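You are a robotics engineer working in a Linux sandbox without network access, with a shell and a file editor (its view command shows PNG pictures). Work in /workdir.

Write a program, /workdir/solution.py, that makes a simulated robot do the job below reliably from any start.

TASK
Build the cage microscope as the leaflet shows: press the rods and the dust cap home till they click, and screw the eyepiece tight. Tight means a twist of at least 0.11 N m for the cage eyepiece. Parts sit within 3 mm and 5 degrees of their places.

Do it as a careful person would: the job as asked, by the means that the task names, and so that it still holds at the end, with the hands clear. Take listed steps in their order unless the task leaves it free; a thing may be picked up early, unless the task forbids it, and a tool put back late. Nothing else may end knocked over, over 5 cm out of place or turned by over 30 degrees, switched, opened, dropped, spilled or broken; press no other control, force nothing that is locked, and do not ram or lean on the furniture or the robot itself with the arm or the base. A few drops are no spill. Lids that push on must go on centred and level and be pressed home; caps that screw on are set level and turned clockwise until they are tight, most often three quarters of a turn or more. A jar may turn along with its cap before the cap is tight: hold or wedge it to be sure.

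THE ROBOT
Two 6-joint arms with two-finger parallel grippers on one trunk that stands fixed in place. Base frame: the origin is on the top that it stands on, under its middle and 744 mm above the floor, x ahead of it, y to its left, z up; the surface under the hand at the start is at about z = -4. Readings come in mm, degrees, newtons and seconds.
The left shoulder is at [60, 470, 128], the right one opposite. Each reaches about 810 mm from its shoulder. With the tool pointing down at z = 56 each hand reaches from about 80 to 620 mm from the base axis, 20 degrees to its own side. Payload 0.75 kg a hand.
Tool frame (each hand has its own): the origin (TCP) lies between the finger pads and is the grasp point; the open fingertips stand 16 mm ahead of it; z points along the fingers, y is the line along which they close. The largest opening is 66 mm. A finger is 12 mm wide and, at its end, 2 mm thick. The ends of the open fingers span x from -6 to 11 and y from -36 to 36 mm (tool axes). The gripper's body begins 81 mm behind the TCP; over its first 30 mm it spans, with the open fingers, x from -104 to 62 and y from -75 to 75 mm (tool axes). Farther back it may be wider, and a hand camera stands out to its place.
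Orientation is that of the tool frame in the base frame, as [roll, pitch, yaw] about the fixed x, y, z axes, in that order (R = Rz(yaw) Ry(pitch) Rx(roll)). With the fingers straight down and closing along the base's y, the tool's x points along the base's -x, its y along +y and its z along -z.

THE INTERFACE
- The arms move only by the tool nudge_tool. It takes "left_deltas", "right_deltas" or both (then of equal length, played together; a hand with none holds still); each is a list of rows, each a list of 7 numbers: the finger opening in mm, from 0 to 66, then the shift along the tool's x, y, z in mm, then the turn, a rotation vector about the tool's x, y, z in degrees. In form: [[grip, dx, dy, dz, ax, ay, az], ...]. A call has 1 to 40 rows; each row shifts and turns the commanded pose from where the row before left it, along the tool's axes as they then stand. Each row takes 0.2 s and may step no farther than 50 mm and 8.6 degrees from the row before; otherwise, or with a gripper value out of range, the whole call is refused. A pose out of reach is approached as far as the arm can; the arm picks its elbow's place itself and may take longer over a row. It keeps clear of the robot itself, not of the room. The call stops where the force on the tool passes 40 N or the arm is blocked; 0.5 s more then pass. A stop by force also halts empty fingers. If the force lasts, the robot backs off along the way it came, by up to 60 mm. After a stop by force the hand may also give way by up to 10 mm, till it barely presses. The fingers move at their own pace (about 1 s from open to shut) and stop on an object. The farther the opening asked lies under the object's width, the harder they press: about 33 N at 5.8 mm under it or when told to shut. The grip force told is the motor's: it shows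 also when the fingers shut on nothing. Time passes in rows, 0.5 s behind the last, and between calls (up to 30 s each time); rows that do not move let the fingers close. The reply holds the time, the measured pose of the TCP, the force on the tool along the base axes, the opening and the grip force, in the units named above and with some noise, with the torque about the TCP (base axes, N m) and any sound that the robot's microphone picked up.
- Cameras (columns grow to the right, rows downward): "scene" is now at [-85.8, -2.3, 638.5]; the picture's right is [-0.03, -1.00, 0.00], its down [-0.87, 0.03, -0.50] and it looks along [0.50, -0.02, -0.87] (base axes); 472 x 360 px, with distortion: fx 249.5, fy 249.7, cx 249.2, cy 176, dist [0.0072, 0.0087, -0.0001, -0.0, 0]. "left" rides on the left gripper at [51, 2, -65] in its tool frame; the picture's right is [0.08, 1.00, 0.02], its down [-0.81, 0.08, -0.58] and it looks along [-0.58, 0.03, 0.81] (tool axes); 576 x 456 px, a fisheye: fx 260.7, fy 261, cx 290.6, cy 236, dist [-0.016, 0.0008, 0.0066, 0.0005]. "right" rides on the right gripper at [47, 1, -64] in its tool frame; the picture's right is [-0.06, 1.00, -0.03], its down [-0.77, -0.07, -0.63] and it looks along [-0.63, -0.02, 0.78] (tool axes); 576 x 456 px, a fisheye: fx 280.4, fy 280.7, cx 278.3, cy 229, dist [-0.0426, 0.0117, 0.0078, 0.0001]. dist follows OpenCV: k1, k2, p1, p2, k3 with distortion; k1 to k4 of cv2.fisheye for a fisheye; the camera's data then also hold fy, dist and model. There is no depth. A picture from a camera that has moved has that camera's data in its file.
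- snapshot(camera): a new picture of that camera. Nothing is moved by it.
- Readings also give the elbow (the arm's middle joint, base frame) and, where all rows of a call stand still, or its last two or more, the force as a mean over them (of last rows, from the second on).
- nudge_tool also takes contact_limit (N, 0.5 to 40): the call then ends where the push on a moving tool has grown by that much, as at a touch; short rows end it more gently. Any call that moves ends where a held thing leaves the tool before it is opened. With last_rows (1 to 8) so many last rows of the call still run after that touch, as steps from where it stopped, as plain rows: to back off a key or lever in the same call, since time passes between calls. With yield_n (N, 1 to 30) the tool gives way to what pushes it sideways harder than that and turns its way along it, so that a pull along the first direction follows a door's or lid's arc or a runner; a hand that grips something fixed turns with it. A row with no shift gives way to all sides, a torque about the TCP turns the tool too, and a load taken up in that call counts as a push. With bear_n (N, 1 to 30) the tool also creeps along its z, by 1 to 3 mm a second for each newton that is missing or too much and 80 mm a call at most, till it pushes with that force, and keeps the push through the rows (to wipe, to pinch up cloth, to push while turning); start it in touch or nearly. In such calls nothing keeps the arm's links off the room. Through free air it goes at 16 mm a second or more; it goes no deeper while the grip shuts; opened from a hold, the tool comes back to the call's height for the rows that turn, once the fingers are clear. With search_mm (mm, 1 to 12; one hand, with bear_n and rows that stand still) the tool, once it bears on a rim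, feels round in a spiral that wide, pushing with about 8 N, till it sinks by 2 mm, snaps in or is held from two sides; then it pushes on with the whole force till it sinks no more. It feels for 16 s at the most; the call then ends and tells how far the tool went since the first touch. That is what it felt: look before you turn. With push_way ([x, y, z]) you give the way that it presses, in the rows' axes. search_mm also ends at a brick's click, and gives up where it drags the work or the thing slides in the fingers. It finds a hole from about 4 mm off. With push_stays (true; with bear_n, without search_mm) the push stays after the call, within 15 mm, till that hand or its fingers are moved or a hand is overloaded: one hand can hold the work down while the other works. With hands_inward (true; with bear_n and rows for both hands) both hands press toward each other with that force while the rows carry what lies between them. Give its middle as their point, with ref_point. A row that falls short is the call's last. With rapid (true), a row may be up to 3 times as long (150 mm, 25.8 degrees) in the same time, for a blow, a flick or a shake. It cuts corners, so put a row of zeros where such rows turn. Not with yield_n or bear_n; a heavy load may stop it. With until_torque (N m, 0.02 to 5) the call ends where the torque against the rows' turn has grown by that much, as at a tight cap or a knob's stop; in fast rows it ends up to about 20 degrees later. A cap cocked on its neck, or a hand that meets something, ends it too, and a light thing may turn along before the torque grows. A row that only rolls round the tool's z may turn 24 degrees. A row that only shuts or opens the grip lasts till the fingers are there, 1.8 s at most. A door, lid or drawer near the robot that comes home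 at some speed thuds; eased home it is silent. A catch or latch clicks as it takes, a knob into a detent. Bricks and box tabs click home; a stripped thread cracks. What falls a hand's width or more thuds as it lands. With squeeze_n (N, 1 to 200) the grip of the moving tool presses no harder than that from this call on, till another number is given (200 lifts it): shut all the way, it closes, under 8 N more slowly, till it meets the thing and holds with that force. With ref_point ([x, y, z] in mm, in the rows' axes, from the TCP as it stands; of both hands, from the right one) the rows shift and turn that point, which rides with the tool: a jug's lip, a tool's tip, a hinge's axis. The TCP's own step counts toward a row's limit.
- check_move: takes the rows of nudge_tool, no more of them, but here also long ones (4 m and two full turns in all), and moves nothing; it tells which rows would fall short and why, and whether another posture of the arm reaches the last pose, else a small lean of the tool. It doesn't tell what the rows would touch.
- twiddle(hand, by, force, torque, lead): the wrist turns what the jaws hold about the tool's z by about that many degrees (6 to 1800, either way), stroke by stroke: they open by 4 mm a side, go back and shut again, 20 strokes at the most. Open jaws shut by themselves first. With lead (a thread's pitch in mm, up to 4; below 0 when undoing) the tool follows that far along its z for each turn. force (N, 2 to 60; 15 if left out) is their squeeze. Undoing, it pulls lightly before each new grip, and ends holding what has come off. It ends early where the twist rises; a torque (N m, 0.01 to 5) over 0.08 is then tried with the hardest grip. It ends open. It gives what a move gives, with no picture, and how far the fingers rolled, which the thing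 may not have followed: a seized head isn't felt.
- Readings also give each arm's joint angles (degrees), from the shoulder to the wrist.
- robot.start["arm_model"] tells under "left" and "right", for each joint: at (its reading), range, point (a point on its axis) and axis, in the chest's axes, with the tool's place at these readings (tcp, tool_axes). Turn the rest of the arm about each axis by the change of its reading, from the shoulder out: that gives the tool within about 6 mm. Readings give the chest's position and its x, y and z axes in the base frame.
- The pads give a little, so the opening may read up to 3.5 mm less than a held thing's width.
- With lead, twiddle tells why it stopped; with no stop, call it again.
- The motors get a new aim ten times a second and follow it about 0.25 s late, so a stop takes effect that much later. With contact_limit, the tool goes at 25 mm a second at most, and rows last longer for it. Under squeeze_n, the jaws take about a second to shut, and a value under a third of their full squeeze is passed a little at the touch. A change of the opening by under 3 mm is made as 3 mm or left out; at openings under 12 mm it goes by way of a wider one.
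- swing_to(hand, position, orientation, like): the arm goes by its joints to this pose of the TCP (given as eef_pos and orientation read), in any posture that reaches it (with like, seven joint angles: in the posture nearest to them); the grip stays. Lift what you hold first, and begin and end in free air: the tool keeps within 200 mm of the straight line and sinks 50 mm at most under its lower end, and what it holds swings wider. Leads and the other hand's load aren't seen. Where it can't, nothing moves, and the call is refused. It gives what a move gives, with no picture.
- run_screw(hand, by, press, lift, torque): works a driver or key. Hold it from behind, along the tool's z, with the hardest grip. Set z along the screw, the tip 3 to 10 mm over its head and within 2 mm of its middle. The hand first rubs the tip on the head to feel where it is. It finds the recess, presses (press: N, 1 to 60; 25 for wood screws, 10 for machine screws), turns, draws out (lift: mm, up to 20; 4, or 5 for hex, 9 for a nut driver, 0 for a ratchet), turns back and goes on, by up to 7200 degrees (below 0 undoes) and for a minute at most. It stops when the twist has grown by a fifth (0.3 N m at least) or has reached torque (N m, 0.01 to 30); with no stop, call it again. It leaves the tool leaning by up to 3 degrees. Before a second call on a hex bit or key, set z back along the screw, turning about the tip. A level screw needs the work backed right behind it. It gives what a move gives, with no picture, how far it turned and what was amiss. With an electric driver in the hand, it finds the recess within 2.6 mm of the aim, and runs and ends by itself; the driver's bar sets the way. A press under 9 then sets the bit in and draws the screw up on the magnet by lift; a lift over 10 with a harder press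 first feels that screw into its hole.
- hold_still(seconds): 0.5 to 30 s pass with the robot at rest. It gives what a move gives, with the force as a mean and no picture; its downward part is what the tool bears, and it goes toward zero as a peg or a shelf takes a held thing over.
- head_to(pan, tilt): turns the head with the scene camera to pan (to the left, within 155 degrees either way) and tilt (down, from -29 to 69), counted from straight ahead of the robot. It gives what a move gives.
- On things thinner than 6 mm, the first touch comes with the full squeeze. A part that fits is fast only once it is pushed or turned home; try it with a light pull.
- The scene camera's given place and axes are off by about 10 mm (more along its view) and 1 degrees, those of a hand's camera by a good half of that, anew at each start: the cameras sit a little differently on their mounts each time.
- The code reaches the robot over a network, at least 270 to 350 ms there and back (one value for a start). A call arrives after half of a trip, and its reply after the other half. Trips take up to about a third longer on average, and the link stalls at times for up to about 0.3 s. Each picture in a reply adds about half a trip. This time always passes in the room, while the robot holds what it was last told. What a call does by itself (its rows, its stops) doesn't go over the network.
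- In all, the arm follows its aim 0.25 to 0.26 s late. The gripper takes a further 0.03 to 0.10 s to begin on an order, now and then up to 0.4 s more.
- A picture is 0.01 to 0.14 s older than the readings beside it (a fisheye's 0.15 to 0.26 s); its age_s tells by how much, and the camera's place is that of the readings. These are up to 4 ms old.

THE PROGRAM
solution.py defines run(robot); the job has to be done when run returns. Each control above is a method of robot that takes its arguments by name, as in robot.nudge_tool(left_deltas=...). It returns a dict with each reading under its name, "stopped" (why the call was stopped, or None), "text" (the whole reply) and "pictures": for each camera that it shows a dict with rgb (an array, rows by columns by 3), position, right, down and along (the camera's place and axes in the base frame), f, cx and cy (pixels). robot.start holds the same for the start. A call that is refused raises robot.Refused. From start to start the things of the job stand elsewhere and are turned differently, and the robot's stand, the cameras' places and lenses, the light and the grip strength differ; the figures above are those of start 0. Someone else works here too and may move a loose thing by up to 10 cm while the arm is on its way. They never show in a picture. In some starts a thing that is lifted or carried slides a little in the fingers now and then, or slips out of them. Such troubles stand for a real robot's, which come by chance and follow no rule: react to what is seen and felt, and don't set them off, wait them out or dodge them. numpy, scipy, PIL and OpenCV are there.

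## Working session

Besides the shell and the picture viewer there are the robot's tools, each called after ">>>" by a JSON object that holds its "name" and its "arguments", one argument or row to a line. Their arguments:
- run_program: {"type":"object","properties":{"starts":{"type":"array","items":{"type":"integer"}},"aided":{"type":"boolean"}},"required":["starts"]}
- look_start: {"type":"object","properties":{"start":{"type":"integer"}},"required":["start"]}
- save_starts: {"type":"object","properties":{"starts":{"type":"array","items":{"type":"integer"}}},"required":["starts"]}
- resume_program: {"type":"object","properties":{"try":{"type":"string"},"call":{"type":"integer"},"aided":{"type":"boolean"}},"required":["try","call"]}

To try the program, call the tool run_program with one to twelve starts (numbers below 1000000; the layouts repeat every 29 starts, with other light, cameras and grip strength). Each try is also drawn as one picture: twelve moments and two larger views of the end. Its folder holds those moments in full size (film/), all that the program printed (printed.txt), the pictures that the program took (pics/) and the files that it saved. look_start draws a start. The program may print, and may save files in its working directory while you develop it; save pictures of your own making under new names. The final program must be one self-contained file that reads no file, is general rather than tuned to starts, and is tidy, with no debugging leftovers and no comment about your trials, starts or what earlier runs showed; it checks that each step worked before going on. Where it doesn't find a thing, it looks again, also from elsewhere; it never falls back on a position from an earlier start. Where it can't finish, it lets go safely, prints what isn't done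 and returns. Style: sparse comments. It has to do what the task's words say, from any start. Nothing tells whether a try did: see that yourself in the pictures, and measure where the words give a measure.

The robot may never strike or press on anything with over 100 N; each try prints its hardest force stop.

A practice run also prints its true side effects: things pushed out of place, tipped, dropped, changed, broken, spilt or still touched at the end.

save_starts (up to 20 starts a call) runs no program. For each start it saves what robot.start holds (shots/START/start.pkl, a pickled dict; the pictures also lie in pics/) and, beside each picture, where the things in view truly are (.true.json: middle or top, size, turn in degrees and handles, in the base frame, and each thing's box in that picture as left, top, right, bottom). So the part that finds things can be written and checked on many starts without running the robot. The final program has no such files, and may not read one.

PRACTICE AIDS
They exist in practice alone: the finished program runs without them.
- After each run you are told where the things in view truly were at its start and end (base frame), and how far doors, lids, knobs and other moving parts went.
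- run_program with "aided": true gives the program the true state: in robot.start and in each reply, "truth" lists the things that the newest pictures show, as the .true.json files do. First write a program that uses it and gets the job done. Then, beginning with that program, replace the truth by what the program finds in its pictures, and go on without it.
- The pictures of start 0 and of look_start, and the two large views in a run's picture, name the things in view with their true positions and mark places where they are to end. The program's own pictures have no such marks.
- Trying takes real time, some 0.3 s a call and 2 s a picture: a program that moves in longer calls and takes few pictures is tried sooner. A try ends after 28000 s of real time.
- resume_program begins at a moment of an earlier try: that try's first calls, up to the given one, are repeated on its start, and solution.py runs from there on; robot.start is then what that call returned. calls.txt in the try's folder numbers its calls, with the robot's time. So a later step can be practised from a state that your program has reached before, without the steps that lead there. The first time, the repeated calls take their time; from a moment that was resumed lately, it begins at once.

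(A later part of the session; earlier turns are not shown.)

```bash
cd /workdir && cat src/f_plan.py
```

```text
# ---------------------------------------------------------------- planning

# How high over a part's bottom the fingers end, how far short of its axis, and the tool's leans by preference.
LEANS = 0, 15, 30, 42, -15, -30, -42
GRIPS = {
    'lamp': (16, 0, LEANS),
    'rod': (112, 0, (0, 12, 24, 36)),
    'plate': (3, 0, LEANS),
    'target cell': (8, 0, (48, 54, 42)),
    'short tube': (7, 1.5, (54, 58, 50)),
    'objective': (8, 0, (48, 54, 42)),
    'long tube': (21, 1.5, (54, 0, 58, 50)),
    'head plate': (3, 0, LEANS),
    'eyepiece': (14, 0, LEANS),
    'dust cap': (4, 0, LEANS),
}
Plan = namedtuple('Plan', 'cost arm grasp start goal')
NO_PLAN = Plan(np.inf, None, None, None, None)


def upright_grasps(name, leans=None):
    """Poses of the tool in the frame of a part that stays upright."""
    height, short, usual = GRIPS[name]
    tools = [tool_at([-short, 0, 0], 0, lean) for lean in leans or usual]
    return [shift(z=height * Part.scale - apply(T, gripper(OPEN))[:, 2].min()) @ T for T in tools]


def turning_grasps(shape, lean):
    """Poses of the tool at about this angle to a part's axis, from which the part can be tipped."""
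    _, bottom, top = max(shape.solids, key=lambda solid: np.min(solid[0]))
    grasps = []
    for more, side in itertools.product((0, 8, -8, 16), (1, -1)):
        T = tool_at([0, 0, Part.scale * (bottom + top) / 2], 0, side * (lean + more))
        x, _, z = apply(T, gripper(OPEN)[:4]).T
        beyond = max((side * x).max() + .8 - Part.scale * shape.width / 2, 0)
        within = max(1 - z.min(), 0) + min(Part.scale * shape.height - 1 - z.max(), 0)
        grasps.append(shift(-side * beyond, 0, within) @ T)
    return grasps


def pokes(height):
    """Poses of the tool with the fingers' ends at this height on a part's axis."""
    return [tool_at([0, 0, height * Part.scale], 0, lean) @ shift(z=PAD[2] - TIP) for lean in (0, 10, 20)]


def feasible(plan, part):
    if plan.cost == np.inf:
        raise Trouble(f'the {part.name} cannot be reached')
    return plan


def jaws(part, spare):
    return min(OPEN, round(part.shape.width * Part.scale + spare))


def holds(arm, part):
    return abs(arm.opening + 1.2 - part.shape.width * Part.scale) < 3


class Bench:
    """The arms, what is known of the things on the table, and moves that keep clear of them."""

    def __init__(self, robot):
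        self.robot, self.arms = robot, [Arm(robot, 'left'), Arm(robot, 'right')]
        self.arms[0].other, self.arms[1].other = self.arms[::-1]
        self.parts, self.built, self.room = [], [], np.full(ROOM.shape[:3], 99.)
        self.base = self.stand = None

    def gaps(self, points, ignored=()):
        """The least distances of the points from the known parts, from the table and from anything else."""
        low, high = points.min(0), points.max(0)
        near = [part for part in self.parts if part not in ignored and part.holder not in self.arms and
                norm(part.middle() - np.clip(part.middle(), low, high)) < part.shape.span + 35]
        unknown = ndimage.map_coordinates(self.room, (points - ROOM[0, 0, 0]).T / 8, order=1, mode='nearest')
        return np.array([part.distance(points).min() for part in near] + [low[2]]), unknown.min()

    def risk(self, arm, T, opening, ignored=()):
        if not arm.reaches(T, 2) or not arm.reaches(shift(z=30) @ T):
            return np.inf
        known, unknown = self.gaps(apply(T, gripper(opening)), ignored)
        q = arm.solve(T)
        strain = np.exp(-np.minimum(q - LOW, HIGH - q) / [5, 5, 12, 5, 10, 5]).sum() + (abs(q[3]) / 150) ** 2
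        return np.inf if known.min() < .3 else 4 * np.exp(-known / 5).sum() + 8 * np.exp(-unknown / 10) + 2 * strain

    def best_turn(self, arm, part, T, grasp, spare, rise=0):
        """Of the part's equivalent poses at T, the one that suits this grasp best."""
        poses = [T] if part.shape.period else [T @ rot(z=heading(T[2]))]
        if part.name in REVERSIBLE and T[2, 2] < .7:
            poses.append(poses[0] @ part.shape.reversed())
        poses = [U @ rot(z=turn) for U in poses for turn in range(0, 360, part.shape.period or 15)]
        poses = [U for U in poses if abs(U[2, 1]) < (.6 if part.shape.period else .2)]
        return min(((self.risk(arm, U @ grasp, jaws(part, spare), [part]), U) for U in poses
                    if arm.reaches(shift(z=rise) @ U @ grasp)), key=lambda option: option[0], default=(np.inf, T))

    def plans(self, part, start, goal, grasps, rise=0):
        held = part.holder in self.arms and start is None
        for arm in [part.holder] if held else self.arms:
            for rank, grasp in enumerate([part.grasp] if held else grasps):
                first = part.pose() if start is None else start
                taking, first = (0, first) if held else self.best_turn(arm, part, first, grasp, 16)
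                if taking < np.inf:
                    setting, last = (0, first) if goal is None else self.best_turn(arm, part, goal, grasp, 3, rise)
                    yield Plan(taking + setting + .3 * rank, arm, grasp, first, last)

    def plan(self, part, goal, grasps, rise=0, start=None):
        """The best arm and grasp to bring a part to the goal or, without one, just to get at it."""
        return min(self.plans(part, start, goal, grasps, rise), key=lambda plan: plan.cost, default=NO_PLAN)

    def open_places(self, part):
        """Places on the table with room around them, the roomiest and most central first."""
        places = grid(np.arange(120, 520, 10.), np.arange(-400, 400, 10.), [8.]).reshape(-1, 3)
        room = ndimage.map_coordinates(self.room, (places - ROOM[0, 0, 0]).T / 8, order=1)
        room = np.min([room] + [other.distance(places) for other in self.parts if other is not part], 0)
        worth = np.where(room > part.shape.span + 10, np.minimum(room, 70) - .15 * abs(places[:, 1]), -np.inf)
        while worth.max() > -np.inf:
            place = places[worth.argmax()]
            worth[norm(places - place, axis=1) < 45] = -np.inf
            yield shift(*place[:2])

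    def load(self, arm):
        """Points on the gripper and on what it holds."""
        held = [apply(inv(arm.pose()), part.points()) for part in self.parts if part.holder is arm]
        return np.vstack([gripper(round(max(arm.opening, arm.grip))), *held])

    def travel(self, arm, T):
        """Rises, crosses and sinks to a pose, by the lowest way that keeps well clear of everything."""
        load, ways = self.load(arm), []

        def raised(U, floor):
            U = shift(z=max(0, floor - apply(U, load)[:, 2].min())) @ U
            wrist = apply(U, [0, 0, -HAND]) - arm.mount()[:3, 3]
            beyond = 1 - np.sqrt(max((UPPER + FORE - 2) ** 2 - wrist[2] ** 2, 0)) / norm(wrist[:2])
            return shift(*-max(beyond, 0) * wrist[:2]) @ U

        routes = [(floor, floor, 0) for floor in (0, 60, 90, 120, 170, 200, 240)] + [(200, 200, 1), (250, 250, 1)]
        for early, late, detour in routes + [(65, 170, 0), (65, 200, 0)] * (arm.grip == 0):
            first, last = raised(arm.pose(), early), raised(T, late)
            middle = [raised(tool_at([300, 220 * arm.sign, 0], -45 * arm.sign, 10), late)] * detour
            if early < late:
                share = 130 / max(norm((last - first)[:2, 3]), 130)
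                beside = shift(z=-300) @ arm.pose(share * arm.solve(first) + (1 - share) * arm.solve(last))
                middle = [raised(beside, early), raised(beside, late)]
            stops = [np.clip(arm.solve(U), LOW, HIGH) for U in (first, *middle, last)]
            across = [q for a, b in zip(stops, stops[1:])
                      for q in np.linspace(a, b, int((abs(b - a) / [3, 3, 4, 8, 8, 8]).max()) + 2)[1:]]
            legs = [arm.line(first, 20), across, arm.line(T, 20, last)]
            gaps = [self.gaps(apply(arm.pose(q), load)) for leg in legs for q in leg]
            risk = sum(np.exp(-known.min() / 7) + .3 * np.exp(-unknown / 10) for known, unknown in gaps)
            ways.append((risk + (.0001 if arm.grip else .001) * (early + late) + .05 * detour, legs))
        for leg in min(ways, key=lambda way: way[0])[1]:
            if abs(leg[-1] - arm.q).max() > .3:
                arm.follow(leg)
        arm.swing(arm.q)

    def park(self, arm):
        T = tool_at([330, 470 * arm.sign, 260], 0, 0)
        if norm((T - arm.pose())[:3, 3]) > 40:
            self.travel(arm, T)

    def go(self, arm, T):
        self.park(arm.other)
        self.travel(arm, T)

    def views(self, point, lean, distance, count):
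        """Pictures of a point, each from another side."""
        options, others = [], [part for part in self.parts if 2 < part.distance(point)[0] < 150]
        stances = [(lean, distance), (lean + 20, distance), (lean, distance + 60), (lean + 25, .6 * distance)]
        for arm, turn, (rank, (lean, distance)) in itertools.product(self.arms, range(0, 360, 20), enumerate(stances)):
            T = tool_at(point, turn, lean) @ shift(z=-distance)
            risk = self.risk(arm, T, OPEN) + .5 * rank + 20 * (arm.grip == 0)
            if risk < np.inf and self.gaps(apply(T, self.load(arm)))[0].min() > 6:
                hidden = any(part.hides((T @ arm.eye())[:3, 3], point)[0] for part in others)
                options.append((risk + 1.5 * hidden, arm, turn, T))
        if not options:
            raise Trouble('a place is out of sight')
        for _ in range(count):
            _, arm, turn, T = min(options, key=lambda o: o[0] + .01 * abs(o[1].solve(o[3]) - o[1].q).max())
            options = [(o[0] + 8 * max(0, 1 - abs(wrap(o[2] - turn)) / 100), *o[1:]) for o in options]
            self.go(arm, T)
            yield arm.snapshot()
```

```bash
cd /workdir && cat src/g_job.py
```

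```text
# ---------------------------------------------------------------- the job

# Where the right hand surveys the table from: pads' x, y, z, turn and lean. The left one mirrors it.
VIEWS = [(330, -470, 260, 0, 0), (430, -300, 250, 20, 10), (420, -100, 240, 60, 25), (290, -130, 260, 0, 0),
         (330, -150, 230, -80, 22), (170, -210, 250, 160, 0), (200, -200, 230, -10, 35), (250, -380, 230, 90, 35),
         (420, -330, 240, 140, 35)]

# The leaflet's order: each part, its seat over the base's bottom, and the height at which it begins to engage.
Step = namedtuple('Step', 'name seat entry')
STEPS = [Step('lamp', (0, 0, 10), 24), *[Step('rod', (x, y, 10), 24) for x, y in 20 * CORNERS],
         Step('plate', (0, 0, 40), 138), Step('target cell', (0, 0, 46), 52), Step('short tube', (0, 0, 52), 64),
         Step('plate', (0, 0, 72), 138), Step('objective', (0, 0, 78), 84), Step('long tube', (0, 0, 84), 96),
         Step('head plate', (0, 0, 116), 138), Step('eyepiece', (0, 0, 130.5), 133), Step('dust cap', (0, 0, 157), 167)]
NESTED = 'target cell', 'short tube', 'objective', 'long tube', 'eyepiece', 'dust cap'
CLICKING = 'rod', 'dust cap'
THREAD = 3.5  # mm that the eyepiece sinks as it is screwed in
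TIGHT = .11  # N m
TRIES = 6


class Scout(Bench):
    """Finds the things and keeps track of them."""

    def survey(self, aside=0):
        pictures = []
        for arm in self.arms:
            for x, y, z, turn, lean in VIEWS:
                self.go(arm, tool_at([x + aside, -y * arm.sign, z - aside / 2], (aside - turn) * arm.sign, lean))
                pictures.append(arm.snapshot())
        return pictures

    def take_stock(self):
        for arm in self.arms:
            arm.swing(arm.solve(tool_at([330, 470 * arm.sign, 260], 0, 0)))
        names, pictures = ['base', 'rod stand'] + [step.name for step in STEPS if step.name != 'rod'], self.survey()
        self.parts = calibrate(self.arms, pictures, [name for name in names if name != 'eyepiece'])
        self.room = free_room(pictures, self.parts)
        for name in names:
            if len(self.named(name)) < names.count(name):
                self.parts.append(self.seek(name, pictures, BENCH[::2, ::2], self.parts))
        self.room = free_room(pictures, self.parts)
        self.base, self.stand = self.named('base')[0], self.named('rod stand')[0]
        for y in (-67.5, -22.5, 22.5, 67.5):
            rod = Part('rod', shift(0, y * Part.scale, 5 * Part.scale), self.stand)
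            fit_rod(best_views(pictures, rod.middle(), 8), rod, self.parts)
            self.parts.append(rod)

    def named(self, name):
        return [part for part in self.parts if part.name == name]

    def seek(self, name, pictures, places, known):
        """Takes a closer look at the likeliest places; where that fails, looks over the whole table anew."""
        for aside in (25, -25, None):
            pictures, guesses = [picture.without(known) for picture in pictures], []
            for place in strays(pictures, SHAPES[name], known, places, 5 + len(pictures) // 2):
                guesses.append(tumbled(best_views(pictures, place, 4), name, place, known))
                if guesses[-1][0] > .68:
                    break
            for _, guess in sorted((g for g in guesses if g[0] > .25), key=lambda g: -g[0])[:3]:
                with contextlib.suppress(Trouble):
                    closer = [picture.without(known) for picture in self.views(guess.middle(), 15, 90, 3)]
                    poses = [guess.local, tumbled(closer, name, guess.middle(), known)[1].local]
                    score, part = refine(closer, name, poses, known)
                    if score > .5 and hue_fits(closer, part) > .1:
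                        return part
            if aside:
                pictures, places = self.survey(aside), BENCH[::2, ::2]
        raise Trouble(f'the {name} is not to be found')

    def locate(self, part):
        """Checks that a part is where it was last known to be, and looks around for it if not."""
        (x, y, z), old = part.middle(), part.pose()
        known = [other for other in self.parts if part not in (other, other.holder) and other.holder not in self.arms]
        views = self.views([x, y, min(z, 60)], 15, 190, 5)
        pictures = list(itertools.islice(views, 2))
        if part.holder is self.stand and fit_rod(pictures, part, self.parts) > .4:
            return
        if track(pictures, part, [2, 2, .5, 0, 0, 2], self.parts) > (.5 if part.name in STEADY else .65):
            return
        places = grid(*[np.arange(v - 240, v + 240, 3) for v in (x, y)])
        T = self.seek(part.name, [*pictures, *views], places, known).local
        if part.name in STEADY:
            turn = heading((inv(old) @ T)[:, 0])
            T = T @ rot(z=wrap(turn, part.shape.period) - turn)
        part.holder, part.local = None, T

    def confirm(self, part, picture):
        if part.holder is self.stand:
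            score = 1.3 * track([picture], part, [.5, .5, .5, .7, .7, 0], self.parts, shift(*part.at(11)))
        else:
            score = track_widely([picture], part, [[d, d, .4, 0, 0, 2] for d in (1.5, 5)], self.parts)
        if score < .42:
            raise Trouble(f'the {part.name} is not where it was')

    def in_hand(self, part, picture):
        if not holds(part.holder, part):
            raise Trouble(f'the {part.name} has slipped')
        pads = picture.arm.pose() @ shift(*PAD)
        if part.name != 'rod':
            return track_widely([picture], part, [[.8, .5, .8, 1, 1, 1], [4, .5, 4, 1, 7, 1]], self.parts, pads)
        x, _, z = part.pose()[:3, 2] @ pads[:3, :3]
        pads = pads @ rot(y=heading([z, x]))
        for _ in range(2):
            score = track_widely([picture], part, [[0, .4, slide, .4, 0, 0] for slide in (.6, 4)], self.parts, pads)
            find_foot(picture, part, pads)
        return score


class Job(Scout):
    """The steps of the build."""

    def seat(self, step):
        return self.base.pose() @ shift(*Part.scale * np.array(step.seat))

    def rise(self, step):
        top = max(part.at(part.shape.height)[2] for part in members(self.base, self.parts))
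        return (step.entry * Part.scale + 25 if step.name == 'rod' else top + 15) - self.seat(step)[2, 3]

    def take(self, part, plan):
        arm = plan.arm
        if part.holder is arm:
            return
        part.place(plan.start)
        self.go(arm, shift(z=25) @ part.pose() @ plan.grasp @ shift(z=-35))
        self.confirm(part, arm.snapshot())
        T = part.pose() @ plan.grasp
        arm.grip = jaws(part, 16)
        arm.hover(T, PAD, 1.2)
        self.confirm(part, arm.snapshot())
        if norm((part.pose() @ plan.grasp - arm.pose())[:3, 3]) > 4.5:
            raise Trouble(f'the fingers are not at the {part.name}')
        if part.middle()[2] < 4:
            arm.glide(np.array([0, 0, -2.]))
        arm.set_grip(0)
        part.grasp = plan.grasp
        part.holder, part.local = arm, inv(arm.pose()) @ part.pose()
        part.local[1, 3] -= apply(part.local @ plan.grasp, PAD)[1]
        if not holds(arm, part):
            raise Trouble(f'the fingers missed the {part.name}')
        arm.move(shift(z=35) @ T, 6)

    def let_go(self, part, holder=None, rise=40):
        arm = part.holder
        arm.swing(arm.q)
        T = part.pose()
        arm.set_grip(jaws(part, 3))
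        part.holder = holder
        part.place(T)
        arm.move(shift(z=rise) @ arm.pose(), 5)
        arm.grip = OPEN

    def set_down(self, part, plan):
        arm = plan.arm
        self.travel(arm, shift(z=20) @ plan.goal @ inv(part.local))
        self.in_hand(part, arm.snapshot())
        arm.move(shift(z=-1.5) @ plan.goal @ inv(part.local), 3)
        self.let_go(part)

    def choose(self, step):
        loose = [part for part in self.named(step.name) if part not in self.built]
        return min(loose, key=lambda part: self.onward(step, part).cost)

    def onward(self, step, part, start=None):
        """The plan to build a part in straight from a pose."""
        grasps = upright_grasps(part.name)
        if abs((part.pose() if start is None else start)[2, 2]) < .9:
            grasps = turning_grasps(part.shape, 45)[::2 if part.name == 'rod' else 1] + grasps
        return self.plan(part, self.seat(step), grasps, self.rise(step), start)

    def fetch(self, step, part):
        """Takes a part so that it can be built in; where that is awkward, by way of another place."""
        for _ in range(4):
            plan = self.onward(step, part)
            detour = self.staging(step, part) if plan.cost > 12 else NO_PLAN
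            if detour.cost + 3 >= plan.cost:
                break
            self.take(part, detour)
            self.set_down(part, detour)
        self.take(part, feasible(self.onward(step, part), part))

    def staging(self, step, part):
        """A move to an open place that brings the part nearer to a pose from which it can be built in."""
        tilt = min(part.tilt(), 180 - part.tilt()) if part.name in REVERSIBLE else part.tilt()
        places, options = list(itertools.islice(self.open_places(part), 12)), []
        for after in [90] if part.name == 'rod' else [after for after in (0, 90, 180) if -125 < after - tilt < 60]:
            grasps = turning_grasps(part.shape, (tilt + after) / 2) if tilt > 10 else upright_grasps(part.name, LEANS)
            for place, turn in itertools.product(places, range(0, 360, 60) if after == 90 else (0, 45)):
                T = place @ rot(z=turn) @ part.shape.resting(after)
                first = self.plan(part, T, grasps) if len(options) < 6 else NO_PLAN
                if first.cost < np.inf:
                    then = self.onward(step, part, T).cost
                    if after and part.name != 'rod':
                        tipped = place @ rot(z=turn) @ part.shape.resting(after - 90)
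                        then = min(then, 6 + self.plan(part, tipped, turning_grasps(part.shape, after - 45), 0, T).cost)
                    options += [first._replace(cost=first.cost / 2 + then)] * bool(then < np.inf)
            if options:
                break
        return min(options, key=lambda plan: plan.cost, default=NO_PLAN)

    def insert(self, step, part):
        plan = feasible(self.onward(step, part), part)
        arm, base, seat = plan.arm, self.base.pose(), inv(self.base.pose()) @ plan.goal
        entry = (step.entry - step.seat[2]) * Part.scale
        if step.name in NESTED:
            seat[:2, 3] = self.built[-1].local[:2, 3]

        def tool(height):
            return shift(z=height) @ self.base.pose() @ seat @ inv(part.local)

        def height():
            return (part.pose() - self.base.pose() @ seat)[2, 3]

        def outlook(height):
            """Where to wait and look. A rod's foot only shows well before a plain corner of the base."""
            T = tool(height)
            if step.name != 'rod':
                return T
            eye, foot = (T @ arm.eye())[:3, 3], (T @ part.local)[:3, 3]
            corner = apply(self.base.frame(), [*39 * np.sign(step.seat[:2]), step.entry])
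            return shift(*corner - foot + (eye - foot) * (foot - corner)[2] / (eye - foot)[2]) @ T

        def look():
            picture, self.base.local = arm.snapshot(), base
            self.in_hand(part, picture)
            if track([picture], self.base, [1.2, 1.2, .7, .2, .2, .7], self.parts, shift(*self.base.at(step.entry))) < .4:
                raise Trouble('the base is not where it was')

        self.travel(arm, outlook(self.rise(step)))
        for attempt in range(10):
            look()
            if height() > entry + 35:
                arm.move(tool(height() - 5), 3)
                arm.move(tool(entry + 18), 5)
                look()
            T = shift(*.5 * attempt ** .5 * rot(z=137 * attempt)[:2, 0]) @ tool(entry + 2.5)
            foot = part.local[:3, 3]
            arm.hover(T, foot, .55)
            arm.sink(foot, apply(T, foot) - [0, 0, 7], .25)
            if entry - 3.5 < height() < entry - 1:
                arm.glide(np.array([0, 0, -2.5]))
            if height() < max(entry - 3, 1.6 + .05 * attempt):
                break
            arm.move(tool(entry + 18), 4)
            if step.name == 'rod':
                arm.move(outlook(entry + 25))
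        else:
            raise Trouble(f'the {part.name} does not go in')
        arm.heard = ''
        arm.move(tool(-1.5), 3)
        for _ in range(8):
            if step.name in CLICKING and 'snap' not in arm.heard and height() > -2:
                arm.bear(5)
        part.fast = 'snap' in arm.heard
        if not holds(arm, part):
            raise Trouble(f'the {part.name} has slipped')
        self.let_go(part, self.base, max(40, self.rise(step) - 10))
        part.local = part.seat = seat

    def get_at(self, part, grasps, opening, rise=0):
        plan = feasible(self.plan(part, None, grasps), part)
        arm, T = plan.arm, plan.start @ plan.grasp
        self.go(arm, shift(z=30) @ T)
        arm.set_grip(opening)
        arm.hover(shift(z=rise) @ T, PAD, .7)
        return arm, T

    def draw_base_near(self):
        """Pulls the base by its bore, if a hand could not be held upright over the eyepiece."""
        def distance(by):
            return min(norm((self.base.middle() + by - arm.mount()[:3, 3])[:2]) for arm in self.arms)

        def cost(by):
            known, unknown = self.gaps(self.base.points() + by, [self.base])
            return max(distance(by), 520) + 30 * np.exp(-min(*known[:-1], unknown) / 4) + .1 * norm(by)

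        home = self.base.middle()
        for _ in range(2):
            if distance(0) > 541:
                ways = grid(*[np.arange(-45, 46, 3.)] * 2, [0]).reshape(-1, 3)
                by = min(ways[norm(self.base.middle() + ways - home, axis=1) < 45], key=cost)
                arm, T = self.get_at(self.base, pokes(17), 0)
                for way in (by + 8 * by / (norm(by) + 1), by, by + [0, 0, 40]):
                    arm.move(shift(*way) @ T, 3)
                arm.grip = OPEN
                self.locate(self.base)

    def press(self, part):
        """Pushes on a part's top with the shut fingers till it clicks."""
        arm, T = self.get_at(part, pokes(part.shape.height), 0, 5)
        arm.heard = ''
        arm.sink(PAD, apply(T, PAD) - [0, 0, 3], .25)
        for _ in range(14):
            if 'snap' not in arm.heard and arm.force[2] < 32 and (arm.pose() - T)[2, 3] > -5:
                arm.bear(5)
        part.fast = 'snap' in arm.heard or arm.force[2] >= 32
        arm.move(shift(z=30) @ T, 5)
        arm.grip = OPEN

    def screw(self, part):
        """Turns the eyepiece clockwise, stroke by stroke, and in small steps once the twist rises."""
        grasp = shift(x=-PAD[0]) @ upright_grasps(part.name)[0]
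        arm, T = self.get_at(part, [grasp], jaws(part, 8))
        arm.swing(arm.q)
        arm.roll(-160 - arm.q[5])
        idle = np.median([arm.twist() for _ in range(5)])
        for _ in range(9):
            arm.roll(-150 - arm.q[5])
            arm.set_grip(0)
            if not holds(arm, part):
                raise Trouble(f'the fingers missed the {part.name}')
            if arm.roll(280, until_torque=.1):
                arm.swing(arm.q)
                twists = [0, 0]
                while len(twists) < 14 and not part.fast:
                    twists.append(arm.twist() - idle)
                    part.fast = min(twists[-2:]) > 1.6 * TIGHT
            arm.set_grip(jaws(part, 8))
            if part.fast:
                part.seat = shift(z=-THREAD * Part.scale) @ part.seat
                break
        arm.move(shift(z=30) @ arm.pose(), 5)
        arm.grip = OPEN

    def seated(self, part):
        seat = self.base.pose() @ part.seat
        off = part.middle() - apply(seat, [0, 0, Part.scale * part.shape.height / 2])
        return norm(off) < 2.5 and (part.tilt() < 4.5 or part.name in REVERSIBLE and part.tilt() > 175.5)

    def inspect(self, part):
        """Checks from the side that the part sits on its seat."""
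        pictures, others = [], [other for other in self.parts if other is not part]
        self.base.local = shift(*self.base.local[:2, 3]) @ rot(z=heading(self.base.local[:, 0]))
        for picture in self.views(part.middle(), 35, 110, 3):
            pictures.append(picture)
            track(pictures, self.base, [1.5, 1.5, .3, 0, 0, 1], others)
            part.local = part.seat
            if track(pictures, part, [.7, .7, 2, 1, 1, 1], self.parts) > .35 and self.seated(part):
                return
        part.local = part.seat
        if not (part.fast and part.name in CLICKING):
            raise Trouble(f'the {part.name} does not sit right')

    def recover(self, step, part):
        """Gets the hands clear and finds out how things now stand."""
        for arm in self.arms:
            if part.holder is arm and not holds(arm, part):
                part.holder, part.local = None, shift(z=10 - part.middle()[2]) @ part.pose()
            if arm.grip < OPEN:
                if part.holder is not arm:
                    arm.set_grip(max(arm.grip, arm.opening + 5))
                arm.move(shift(z=50) @ arm.pose(), 5)
                arm.grip = 0 if part.holder is arm else OPEN
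        self.locate(self.base)
        if step.name == 'rod':
            self.locate(self.stand)
        if part.holder not in self.arms:
            self.locate(part)
            if self.seated(part):
                part.holder, part.local = self.base, part.seat
            elif part.holder is self.base:
                part.holder, part.local = None, part.pose()

    def build_in(self, step, part):
        if part.holder is not self.base:
            self.fetch(step, part)
            self.insert(step, part)
        if step.name == 'eyepiece' and not part.fast:
            self.screw(part)
        if step.name in CLICKING and not part.fast:
            self.press(part)
        if step.name in ('eyepiece', *CLICKING) and not part.fast:
            raise Trouble(f'the {part.name} is not fast')
        self.inspect(part)
        self.built.append(part)

    def carry_out(self, step):
        part = self.choose(step)
        part.seat = shift(*Part.scale * np.array(step.seat))
        for attempt in range(TRIES):
            try:
                if attempt:
                    self.recover(step, part)
                return self.build_in(step, part)
            except Trouble:
                if attempt == TRIES - 1:
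                    raise

    def clear_hands(self):
        """Lays down what is still held, and parks the arms."""
        for part in self.parts:
            if part.holder in self.arms:
                arm = part.holder
                poses = [place @ rot(z=turn) @ shift(*-part.middle()) @ arm.pose()
                         for place in itertools.islice(self.open_places(part), 12) for turn in range(0, 360, 30)]
                poses = [shift(z=-apply(T, self.load(arm))[:, 2].min()) @ T for T in poses]
                T = min(poses, key=lambda T: self.risk(arm, shift(z=15) @ T, OPEN))
                self.go(arm, shift(z=15) @ T)
                arm.move(T, 3)
                self.let_go(part)
        for arm in self.arms:
            self.park(arm)


def run(robot):
    job = Job(robot)
    try:
        job.take_stock()
        job.draw_base_near()
        for step in STEPS:
            job.carry_out(step)
        print('The microscope is built.')
    except Trouble as trouble:
        print(f'Stopped: {trouble}. Not built in:', ', '.join(step.name for step in STEPS[len(job.built):]))
    try:
        job.clear_hands()
    except Trouble as trouble:
        print(f'The hands are not clear: {trouble}.')
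```

```bash
cd /workdir && cat exp/dev.py exp/e8.py; for f in build.py h1.py h2.py off.py g7.py tr.sh m.py sub.py; do echo "#### $f"; cat tools/$f; done; ls tools runs
```

```text
import pickle, time, traceback, os, sys, base64, zlib
np.set_printoptions(suppress=True,precision=2,linewidth=200)
LONG={'base':'cage base','lamp':'lamp puck','plate':'cage plate','target cell':'target cell','short tube':'short spacer tube','objective':'objective cell','long tube':'long spacer tube','head plate':'head plate','eyepiece':'cage eyepiece','dust cap':'dust cap','rod stand':'rod stand','rod':'cage rod'}
class Log:
    def __init__(s, robot):
        global LOG; LOG=s
        s.r=robot; s.start=robot.start; s.Refused=robot.Refused; s.n=0; s.last=robot.start; s.t0=time.time()
        s.f=open('log.pkl','wb'); s.txt=open('dev.txt','w'); s.dump('start',{},robot.start)
    def dump(s,name,kw,rep):
        rep=dict(rep)
        rep['pictures']={c:{**p,'rgb':cv2.imencode('.png',p['rgb'])[1]} for c,p in rep.get('pictures',{}).items()}
        pickle.dump((s.n,name,kw,rep),s.f); s.f.flush()
    def note(s,tag,**kw): pickle.dump((s.n,'note:'+tag,kw,{}),s.f); s.f.flush()
    def __getattr__(s,name):
        def call(**kw):
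            rep=getattr(s.r,name)(**kw); s.n+=1; s.last=rep; s.dump(name,kw,rep)
            odd={k:v for k,v in rep.items() if v and not k.startswith(('left','right','chest','head','time','text','pictures','truth','stops so'))} if 0 else {k:v for k,v in rep.items() if not k.startswith(('left','right','chest','head','time','text','pictures','truth','stops so','taken')) and v is not None}
            if odd: say('   !',name,odd)
            return rep
        return call
def say(*a): print(f'[{LOG.n}]',*[round(float(v),2) if isinstance(v,(float,np.floating)) else v for v in a],file=LOG.txt,flush=True)
def state(job):
    idx=lambda h: None if h is None else h.side if h in job.arms else job.parts.index(h)
    return dict(built=[job.parts.index(p) for p in job.built],scale=Part.scale,parts=[(p.name,p.local.copy(),idx(p.holder)) for p in job.parts],arms=[{k:copy.deepcopy(v) for k,v in vars(a).items() if k not in('robot','other','reply')} for a in job.arms])
def restore(job,st,robot):
    Part.scale=st['scale']; job.robot=robot; job.arms=[Arm.__new__(Arm),Arm.__new__(Arm)]
    for a,o,d in zip(job.arms,job.arms[::-1],st['arms']): vars(a).update(copy.deepcopy(d),robot=robot,other=o)
    job.parts=[Part(n,T.copy()) for n,T,_ in st['parts']]
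    for p,(_,_,h) in zip(job.parts,st['parts']): p.holder=None if h is None else job.arms[h=='right'] if isinstance(h,str) else job.parts[h]
    job.built=[job.parts[i] for i in st.get('built',[])]
    for a in job.arms: a.heard=''
    if job.named('base'): job.base=job.named('base')[0]; job.stand=job.named('rod stand')[0]
    if 'room' in st: job.room=st['room'].astype(np.float32)
def mark(job,tag):
    LOG.note('mark',what=tag,state={**state(job),'room':np.clip(job.room,-4,120).astype(np.int8)}); say('==== mark',tag,'real',round(time.time()-LOG.t0))
def true_of(part):
    c=[t for t in LOG.last.get('truth',[]) if t['name']==LONG[part.name]]
    if not c: return None
    t=min(c,key=lambda t:norm(t['centre']-part.middle())); return t['centre'],t['yaw'],t['tilt']
def wrapm(cls,name):
    def deco(f):
        old=getattr(cls,name) if isinstance(cls,type) else globals()[name]
        new=lambda *a,**k: f(old,*a,**k)
        setattr(cls,name,new) if isinstance(cls,type) else globals().__setitem__(name,new)
    return deco
JOB=None
@wrapm(Arm,'snapshot')
def _(old,arm):
    LOG.note('snap',what=sys._getframe(2).f_code.co_name,state=state(JOB)); p=old(arm); p.n=LOG.n; return p
@wrapm(None,'track')
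def _(old,pictures,part,*a,**k):
    T=part.pose(); r=old(pictures,part,*a,**k)
    if JOB.base and part in JOB.parts:
        LOG.note('fit',pic=pictures[-1].n,part=JOB.parts.index(part),state=state(JOB))
        say('fit',part.name,'held' if part.holder in JOB.arms else '',r,(part.pose()-T)[:3,3],turn_of(part.pose()@inv(T)))
    return r
def held(arm):
    return [(p.name,(inv(JOB.base.pose())@p.pose())[:3,3]/Part.scale,true_of(p)) for p in JOB.parts if p.holder is arm]
@wrapm(Arm,'hover')
def _(old,arm,T,point,*a,**k):
    n=LOG.n; r=old(arm,T,point,*a,**k); say('hover',apply(arm.pose(),point)-apply(T,point),turn_of(arm.pose()@inv(T)),LOG.n-n); return r
for m in ('sink','move','glide','bear'):
    @wrapm(Arm,m)
    def _(old,arm,*a,m=m,**k):
        r=old(arm,*a,**k)
        if sys._getframe(2).f_code.co_name in('insert','engage','press','screw','lower'): say(' ',m,*sum(held(arm),()),arm.force)
        return r
@wrapm(Job,'take')
def _(old,job,part,plan):
    say('take',part.name,plan.arm.side,'cost',plan.cost,'lean',round(np.degrees(np.arctan2(plan.grasp[0,2],-plan.grasp[2,2]))),plan.arm.solve(plan.start@plan.grasp).round(),plan.arm.solve(plan.goal@plan.grasp).round(),'to',plan.goal[:3,3].round())
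    r=old(job,part,plan); say('opening',plan.arm.opening,'width',part.shape.width*Part.scale); return r
def dev_job(robot):
    global JOB
    robot=Log(robot)
    if 'RESUME' in globals():
        n,st=pickle.loads(zlib.decompress(base64.b64decode(RESUME))); JOB=Job.__new__(Job); restore(JOB,st,robot); robot.n=n
    else: JOB=Job(robot)
    return JOB
def tr(name='cage eyepiece'):
    return [(t['centre'],t['yaw']) for t in LOG.last.get('truth',[]) if t['name'] in(name,'cage base')]
@wrapm(Arm,'roll')
def _(old,arm,a,**k):
    try: return old(arm,a,**k)
    finally: say('  roll',round(a),arm.q[5],(inv(JOB.base.pose())@arm.pose())[:3,3],arm.reply[arm.side+'_wrist_torque'],arm.force,tr())
def _init(s,*a): Exception.__init__(s,*a); say('TROUBLE',str(a[0])[:100],'<',' '.join(f.name for f in traceback.extract_stack()[-9:-1] if f.name not in('<lambda>','_')))
Trouble.__init__=_init
@wrapm(Job,'carry_out')
def _(old,job,step):
    i=STEPS.index(step)
    if i<len(job.built): return
    mark(job,i); old(job,step); part=job.built[-1]; say('done',part.name,part.local[:3,3]/Part.scale,part.fast,true_of(part),true_of(job.base))
@wrapm(Job,'take_stock')
def _(old,job):
    if 'FROM' not in globals(): old(job); mark(job,'stock')
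@wrapm(None,'tumbled')
def _(old,pictures,name,place,*a):
    r=old(pictures,name,place,*a); say('  tumbled',name,[p.n for p in pictures],r[0],r[1].middle().round(),round(r[1].tilt())); return r
@wrapm(None,'fit_rod')
def _(old,pictures,rod,*a):
    r=old(pictures,rod,*a); say('fit_rod',[p.n for p in pictures],r,rod.middle().round(),rod.tilt()); return r
@wrapm(Job,'__init__')
def _(old,job,robot):
    global JOB
    JOB=job
    if 'RESUME' in globals():
        n,st=pickle.loads(zlib.decompress(base64.b64decode(RESUME))); restore(job,st,robot); robot.n=n
    else: old(job,robot)
@wrapm(None,'run')
def _(old,robot):
    try: old(Log(robot)); say('END',len(JOB.built),'real',round(time.time()-LOG.t0))
    except Exception: say('CRASH',traceback.format_exc())
#### build.py
import sys,glob,pickle,zlib,base64
def text(extra=()):
    return ''.join(open(f).read().rstrip('\n')+'\n\n\n' for f in sorted(glob.glob('/workdir/src/*.py'))+['/workdir/exp/%s.py'%e for e in extra]).rstrip('\n')+'\n'
if __name__=='__main__':
    t=text([a for a in sys.argv[1:] if '@' not in a])
    for a in sys.argv[1:]:
        if '@' in a:
            from lg import load
            run,tag=a.split('@'); n,st=[(n,kw['state']) for n,name,kw,r in load(run) if name=='note:mark' and str(kw['what'])==tag][0]
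            t+='RESUME=%r\nFROM=%r\n'%(base64.b64encode(zlib.compress(pickle.dumps((n,st)))),tag); print('resume at call',n)
    open('/workdir/solution.py','w').write(t)
#### h1.py
# h1.py RUN from to name : calls with the true place of the named things
from off import *
run,a,b,name=sys.argv[1],int(sys.argv[2]),int(sys.argv[3]),sys.argv[4]
for n,nm,kw,r in load(run):
    if a<=n<=b and 'left_opening' in r:
        h=kw.get('hand') or ('left' if 'left_deltas' in kw else 'right')
        print(n,nm[:5],len(kw.get(h+'_deltas',[])),r['time_s'],h[0],r[h+'_opening'],r[h+'_eef_pos'],r[h+'_contact_force'],[(t['centre'],t['tilt']) for t in sorted(r.get('truth',[]),key=lambda t:norm(np.subtract(t['centre'],r[h+'_eef_pos']))) if name in t['name']][:int(sys.argv[5]) if len(sys.argv)>5 else 1])
#### h2.py
# h2.py RUN name n,n,n : offline search with these snapshots
from off import *
def search(run,name,ns,show=True,count=7):
    M=[moment(run,n,False) for n in ns]; job=M[-1][0]; pics=[m[1] for m in M]
    cand=[p for p in job.named(name) if p not in job.built]; part=min(cand,key=lambda p:(p.holder is not None,abs(p.middle()[2]-10)))
    known=[p for p in job.parts if p is not part]
    th={tuple(t['centre']):t['tilt'] for p in pics for t in p.truth or [] if NAMES.get(t['name'])==name and min(norm(k.middle()-t['centre']) for k in known)>13}
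    print('true',th,'last',part.middle())
    x,y,_=part.middle(); t=time.time(); pics=[p.without(known) for p in pics]
    places=BENCH[::2,::2] if len(ns)>10 else grid(*[np.arange(v-240,v+240,3) for v in(x,y)])
    out=[]
    for place in strays(pics,SHAPES[name],known,places,count):
        b=best_views(pics,place,4); s,p=tumbled(b,name,place,known); out.append((s,p,b)); print(place.round(),round(s,2),p.middle().round(1),round(p.tilt(),1),round(hue_fits(b,p),2),round(time.time()-t,1))
    s,p,b=max(out,key=lambda o:o[0])
    if show: sheet([around(q,p,320,known,1.6) for q in b],4,'/workdir/v/a.png',[q.n for q in b])
if __name__=='__main__': search(sys.argv[1],sys.argv[2],[int(v) for v in sys.argv[3].split(',')],count=int(sys.argv[4]) if len(sys.argv)>4 else 7)
#### off.py
import sys,time; sys.path[:0]=['/workdir/tools','/workdir/v']
import build; open('/workdir/v/sol.py','w').write(build.text())
import sol; from sol import *
from lg import *
np.set_printoptions(suppress=True,precision=2,linewidth=220)
NAMES={'cage base':'base','lamp puck':'lamp','cage plate':'plate','target cell':'target cell','short spacer tube':'short tube','objective cell':'objective','long spacer tube':'long tube','head plate':'head plate','cage eyepiece':'eyepiece','dust cap':'dust cap','rod stand':'rod stand','cage rod':'rod'}
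class Fake:
    def __init__(s,st): s.start={**st,'pictures':{c:dec(p) for c,p in st['pictures'].items()}}
def arms_of(run):
    f=Fake(load(run)[0][3]); return {h:Arm(f,h) for h in ('left','right')}
def pic_of(arms,s):
    a=arms[s['h']]; a.read(s['r']); p=Picture(a,s['pic']); p.tag=s['tag']; p.rgb=s['pic']['rgb']; p.truth=s['truth']; return p
def all_truth(run):
    th={}
    for n,name,kw,r in load(run):
        for t in r.get('truth',[]):
            if t['name'] in NAMES and not any(u['name']==t['name'] and norm(np.subtract(u['centre'],t['centre']))<(20 if t['name'] in('cage rod','cage plate') else 1e4) for u in th.values()): th[len(th)]=t
    return list(th.values())
def draw(p,parts,k=1,others=(),im=None,col=(255,0,255),box=None,gam=.7):
    x0,y0,w,h=box or (0,0,576,456)
    if im is None:
        src=getattr(p,'rgb',p.image); M=np.array([[k,0,-x0*k+(k-1)/2],[0,k,-y0*k+(k-1)/2]],float)
        im=cv2.warpAffine((255*(src/255.)**gam).astype(np.uint8),M,(int(w*k),int(h*k)),flags=cv2.INTER_CUBIC)
    for part in parts:
        for u in p.outline(part,others)[1]: cv2.circle(im,tuple(int(v) for v in ((u-[x0,y0]+.5)*k-.5)*16),14,col,-1,cv2.LINE_AA,4)
    return im
def around(p,part,size=420,others=(),pad=1.25,gam=.7):
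    u=p.outline(part)[1]
    if not len(u): return np.zeros((size,size,3),np.uint8)
    c=(u.min(0)+u.max(0))/2; w=np.ptp(u,axis=0).max()*pad+10
    return draw(p,[part],size/w,others,box=(c[0]-w/2,c[1]-w/2,w,w),gam=gam)
def calibrated(st,run=None):
    run=run or f'/workdir/runs/011_start{st}'; arms=arms_of(run)
    E,Part.scale,pp,F=pickle.load(open(f'/workdir/v/cal{st}.pkl','rb'))
    for a,e in zip(arms.values(),E): a.errors=e
    return list(arms.values()),[pic_of(arms,s) for s in snaps(run) if s['h']!='scene'],[Part(n,T) for n,T in pp]
class J0: pass
def job_of(st):
    job=Job.__new__(Job); Part.scale=st['scale']; job.arms=[Arm.__new__(Arm),Arm.__new__(Arm)]
    for a,o,d in zip(job.arms,job.arms[::-1],st['arms']): vars(a).update(copy.deepcopy(d),other=o)
    job.parts=[Part(n,T.copy()) for n,T,_ in st['parts']]
    for p,(_,_,h) in zip(job.parts,st['parts']): p.holder=None if h is None else job.arms[h=='right'] if isinstance(h,str) else job.parts[h]
    if job.named('base'): job.base=job.named('base')[0]; job.stand=job.named('rod stand')[0]; job.built=[job.parts[i] for i in st.get('built',[])]
    job.room=st['room'].astype(np.float32) if 'room' in st else np.full(ROOM.shape[:3],99.,np.float32)
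    return job
_L={}
def moment(run,n,after=True):
    """job state and picture of snapshot call n (after the fits on it)"""
    L=_L.setdefault(run,None) or load(run); _L[run]=L
    st=[kw['state'] for m,name,kw,r in L if name=='note:snap' and m==n-1][0]
    kw,r=[(kw,r) for m,name,kw,r in L if name=='snapshot' and m==n][0]
    job=job_of(st); arm=job.arms[kw['camera']=='right']; d=dec(r['pictures'][kw['camera']]); p=Picture(arm,d); p.rgb=d['rgb']; p.truth=r.get('truth'); p.n=n
    f=[kw['state'] for m,name,kw,r in L if name=='note:fit' and kw['pic']==n]
    if after and f:
        job=job_of(f[-1]); p.arm=job.arms[kw['camera']=='right']
    return job,p
#### g7.py
# cache survey pictures + calibration of runs
from off import *
def survey_of(run):
    f='/workdir/v/S_'+os.path.basename(run)+'.pkl'; arms=arms_of(run); S=[s for s in snaps(run) if s['h']!='scene'][:18]
    pics=[pic_of(arms,s) for s in S]; A=list(arms.values())
    if not os.path.exists(f):
        Part.scale=1.; parts=calibrate(A,pics,['base','rod stand']+[s.name for s in STEPS if s.name not in('rod','eyepiece')])
        th={}
        for s in S:
            for t in s['truth'] or []: th[t['name'],tuple(np.round(np.array(t['centre'])/20))]=t
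        pickle.dump(([a.errors for a in A],Part.scale,[(p.name,p.local) for p in parts],list(th.values())),open(f,'wb'))
    E,Part.scale,pp,th=pickle.load(open(f,'rb'))
    for a,e in zip(A,E): a.errors=e
    for p in pics: p.prepare()
    return A,pics,[Part(n,T) for n,T in pp],th
RUNS=[f'/workdir/runs/011_start{s}' for s in (12,16,21,27,28)]+[f'/workdir/runs/020_start{s}' for s in (0,2,3,4,5)]
if __name__=='__main__':
  ims=[]
  for run in RUNS:
    A,pics,parts,th=survey_of(run); e=[t for t in th if t['name']=='cage eyepiece'][0]; c=np.array(e['centre'])
    print(run[-8:],c,len(parts),sorted([(round(s,2),round(norm(p.middle()-c))) for s,p in lying(pics,'eyepiece',BENCH,4)])[::-1][:16:2].__repr__().replace('np.float64',''))
    for p in best_views(pics,c,3):
        u=p.project(c+[3,0,4]); ims.append(draw(p,[],1.4,box=(u[0]-50,u[1]-50,100,100),gam=1))
  sheet(ims,9,'/workdir/v/a.png')
#### tr.sh
#!/bin/bash
# tr.sh RUN : troubles of all starts
for d in /workdir/runs/$1_start*; do echo "== $(basename $d)"; grep -E "TROUBLE|CRASH|END|Error" $d/dev.txt | grep -v "torque grew" | sed 's/run carry_out//; s/carry_out //; s/build_in //; s/stopped in row//' | cut -c1-${2:-130} | head -${3:-9}; done
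#### m.py
# m.py RUN n1,n2,.. [scale] [cols] [box x,y,w,h] : overlays
from off import *
run=sys.argv[1]; ns=[int(v) for v in sys.argv[2].split(',')]; k=float(sys.argv[3]) if len(sys.argv)>3 else 1; cols=int(sys.argv[4]) if len(sys.argv)>4 else 2
box=tuple(int(v) for v in sys.argv[5].split(',')) if len(sys.argv)>5 else None
ims=[]
for n in ns:
    job,p=moment(run,abs(n)); ims.append(draw(p,job.parts if n>0 else [],k,job.parts,box=box))
sheet(ims,cols,'/workdir/v/a.png',ns)
#### sub.py
def sub(f,a,b):
    f='/workdir/'+f; t=open(f).read(); assert t.count(a)==1,(f,a,t.count(a)); open(f,'w').write(t.replace(a,b))
def cut(f,a,b,new):
    f='/workdir/'+f; t=open(f).read(); i=t.index(a); j=t.index(b,i+1) if b else len(t); open(f,'w').write(t[:i]+new+t[j:])
runs:
002_start1
004_start0
005_start0
006_start0
006_start29
007_start0
008_start0
008_start1
008_start2
008_start3
008_start4
008_start5
009_start0
010_start0
011_start0
011_start1
011_start11
011_start12
011_start16
011_start2
011_start21
011_start23
011_start27
011_start28
011_start3
011_start9
012_start0
013_start0
014_start0
015_start0
016_start0
017_start0
018_start0
019_start0
020_start0
020_start2
020_start3
020_start4
020_start5
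021_start3
022_start3
023_start3
024_start3
025_start3
026_start1
026_start12
026_start13
026_start16
026_start2
026_start21
026_start23
026_start26
026_start27
026_start28
026_start6
026_start7
027_start1
027_start12
027_start13
027_start16
027_start2
027_start21
027_start23
027_start26
027_start27
027_start28

tools:
build.py
f1.py
f10.py
f2.py
f3.py
f4.py
f5.py
f6.py
f7.py
f8.py
f9.py
g1.py
g10.py
g2.py
g3.py
g4.py
g5.py
g6.py
g7.py
g8.py
g9.py
h1.py
h2.py
j.py
j2.py
j3.py
j4.py
j5.py
lg.py
m.py
off.py
scale.py
sh.py
sub.py
survey.py
t1.py
t2.py
t3.py
t4.py
t5.py
t6.py
t7.py
t8.py
t9.py
tr.sh
```

```bash
cd /workdir/tools && python3 h2.py /workdir/runs/027_start27 rod 228,232,242,247 12; python3 m.py /workdir/runs/027_start27 -228,-232,-237,-242,-247,-252 1 3
```

```text
true {(304.0, 122.0, 31.0): 84} last [313.27 179.86   3.2 ]
[283. 417.  21.] 0.62 [311.2 447.4  32.9] 78.9 1.0 2.3
[373.  15.   9.] 0.44 [382.9  68.6   3.2] 90.0 0.87 3.4
[373.  57.   3.] 0.46 [380.1  69.    3.2] 90.0 0.82 4.4
[346. 417.  27.] 0.53 [250.9 405.4  51.3] 82.2 1.0 5.3
[319. 141.  15.] 0.41 [320.8 124.8  13.8] 90.0 0.79 6.2
[361. 174.  33.] 0 [376.2 108.1  10. ] 73.6 0.93 7.1
[367.  93.   3.] 0.32 [374.4  79.4   3.2] 90.0 0.75 8.1
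[205. 231. 138.] 0.33 [207.4 323.8 126.2] 83.5 0.81 9.1
[208. 174. 102.] 0.42 [232.3 166.3  84.3] 58.8 0.7 10.0
[316.  66.  27.] 0.75 [305.3 120.8  41.2] 89.4 0.82 10.9
[307. 183.  39.] 0.77 [305.4 123.2  40.6] 83.8 0.89 11.8
[301. 105.  48.] 0.78 [305.4 123.   40.6] 84.0 0.89 12.7
```

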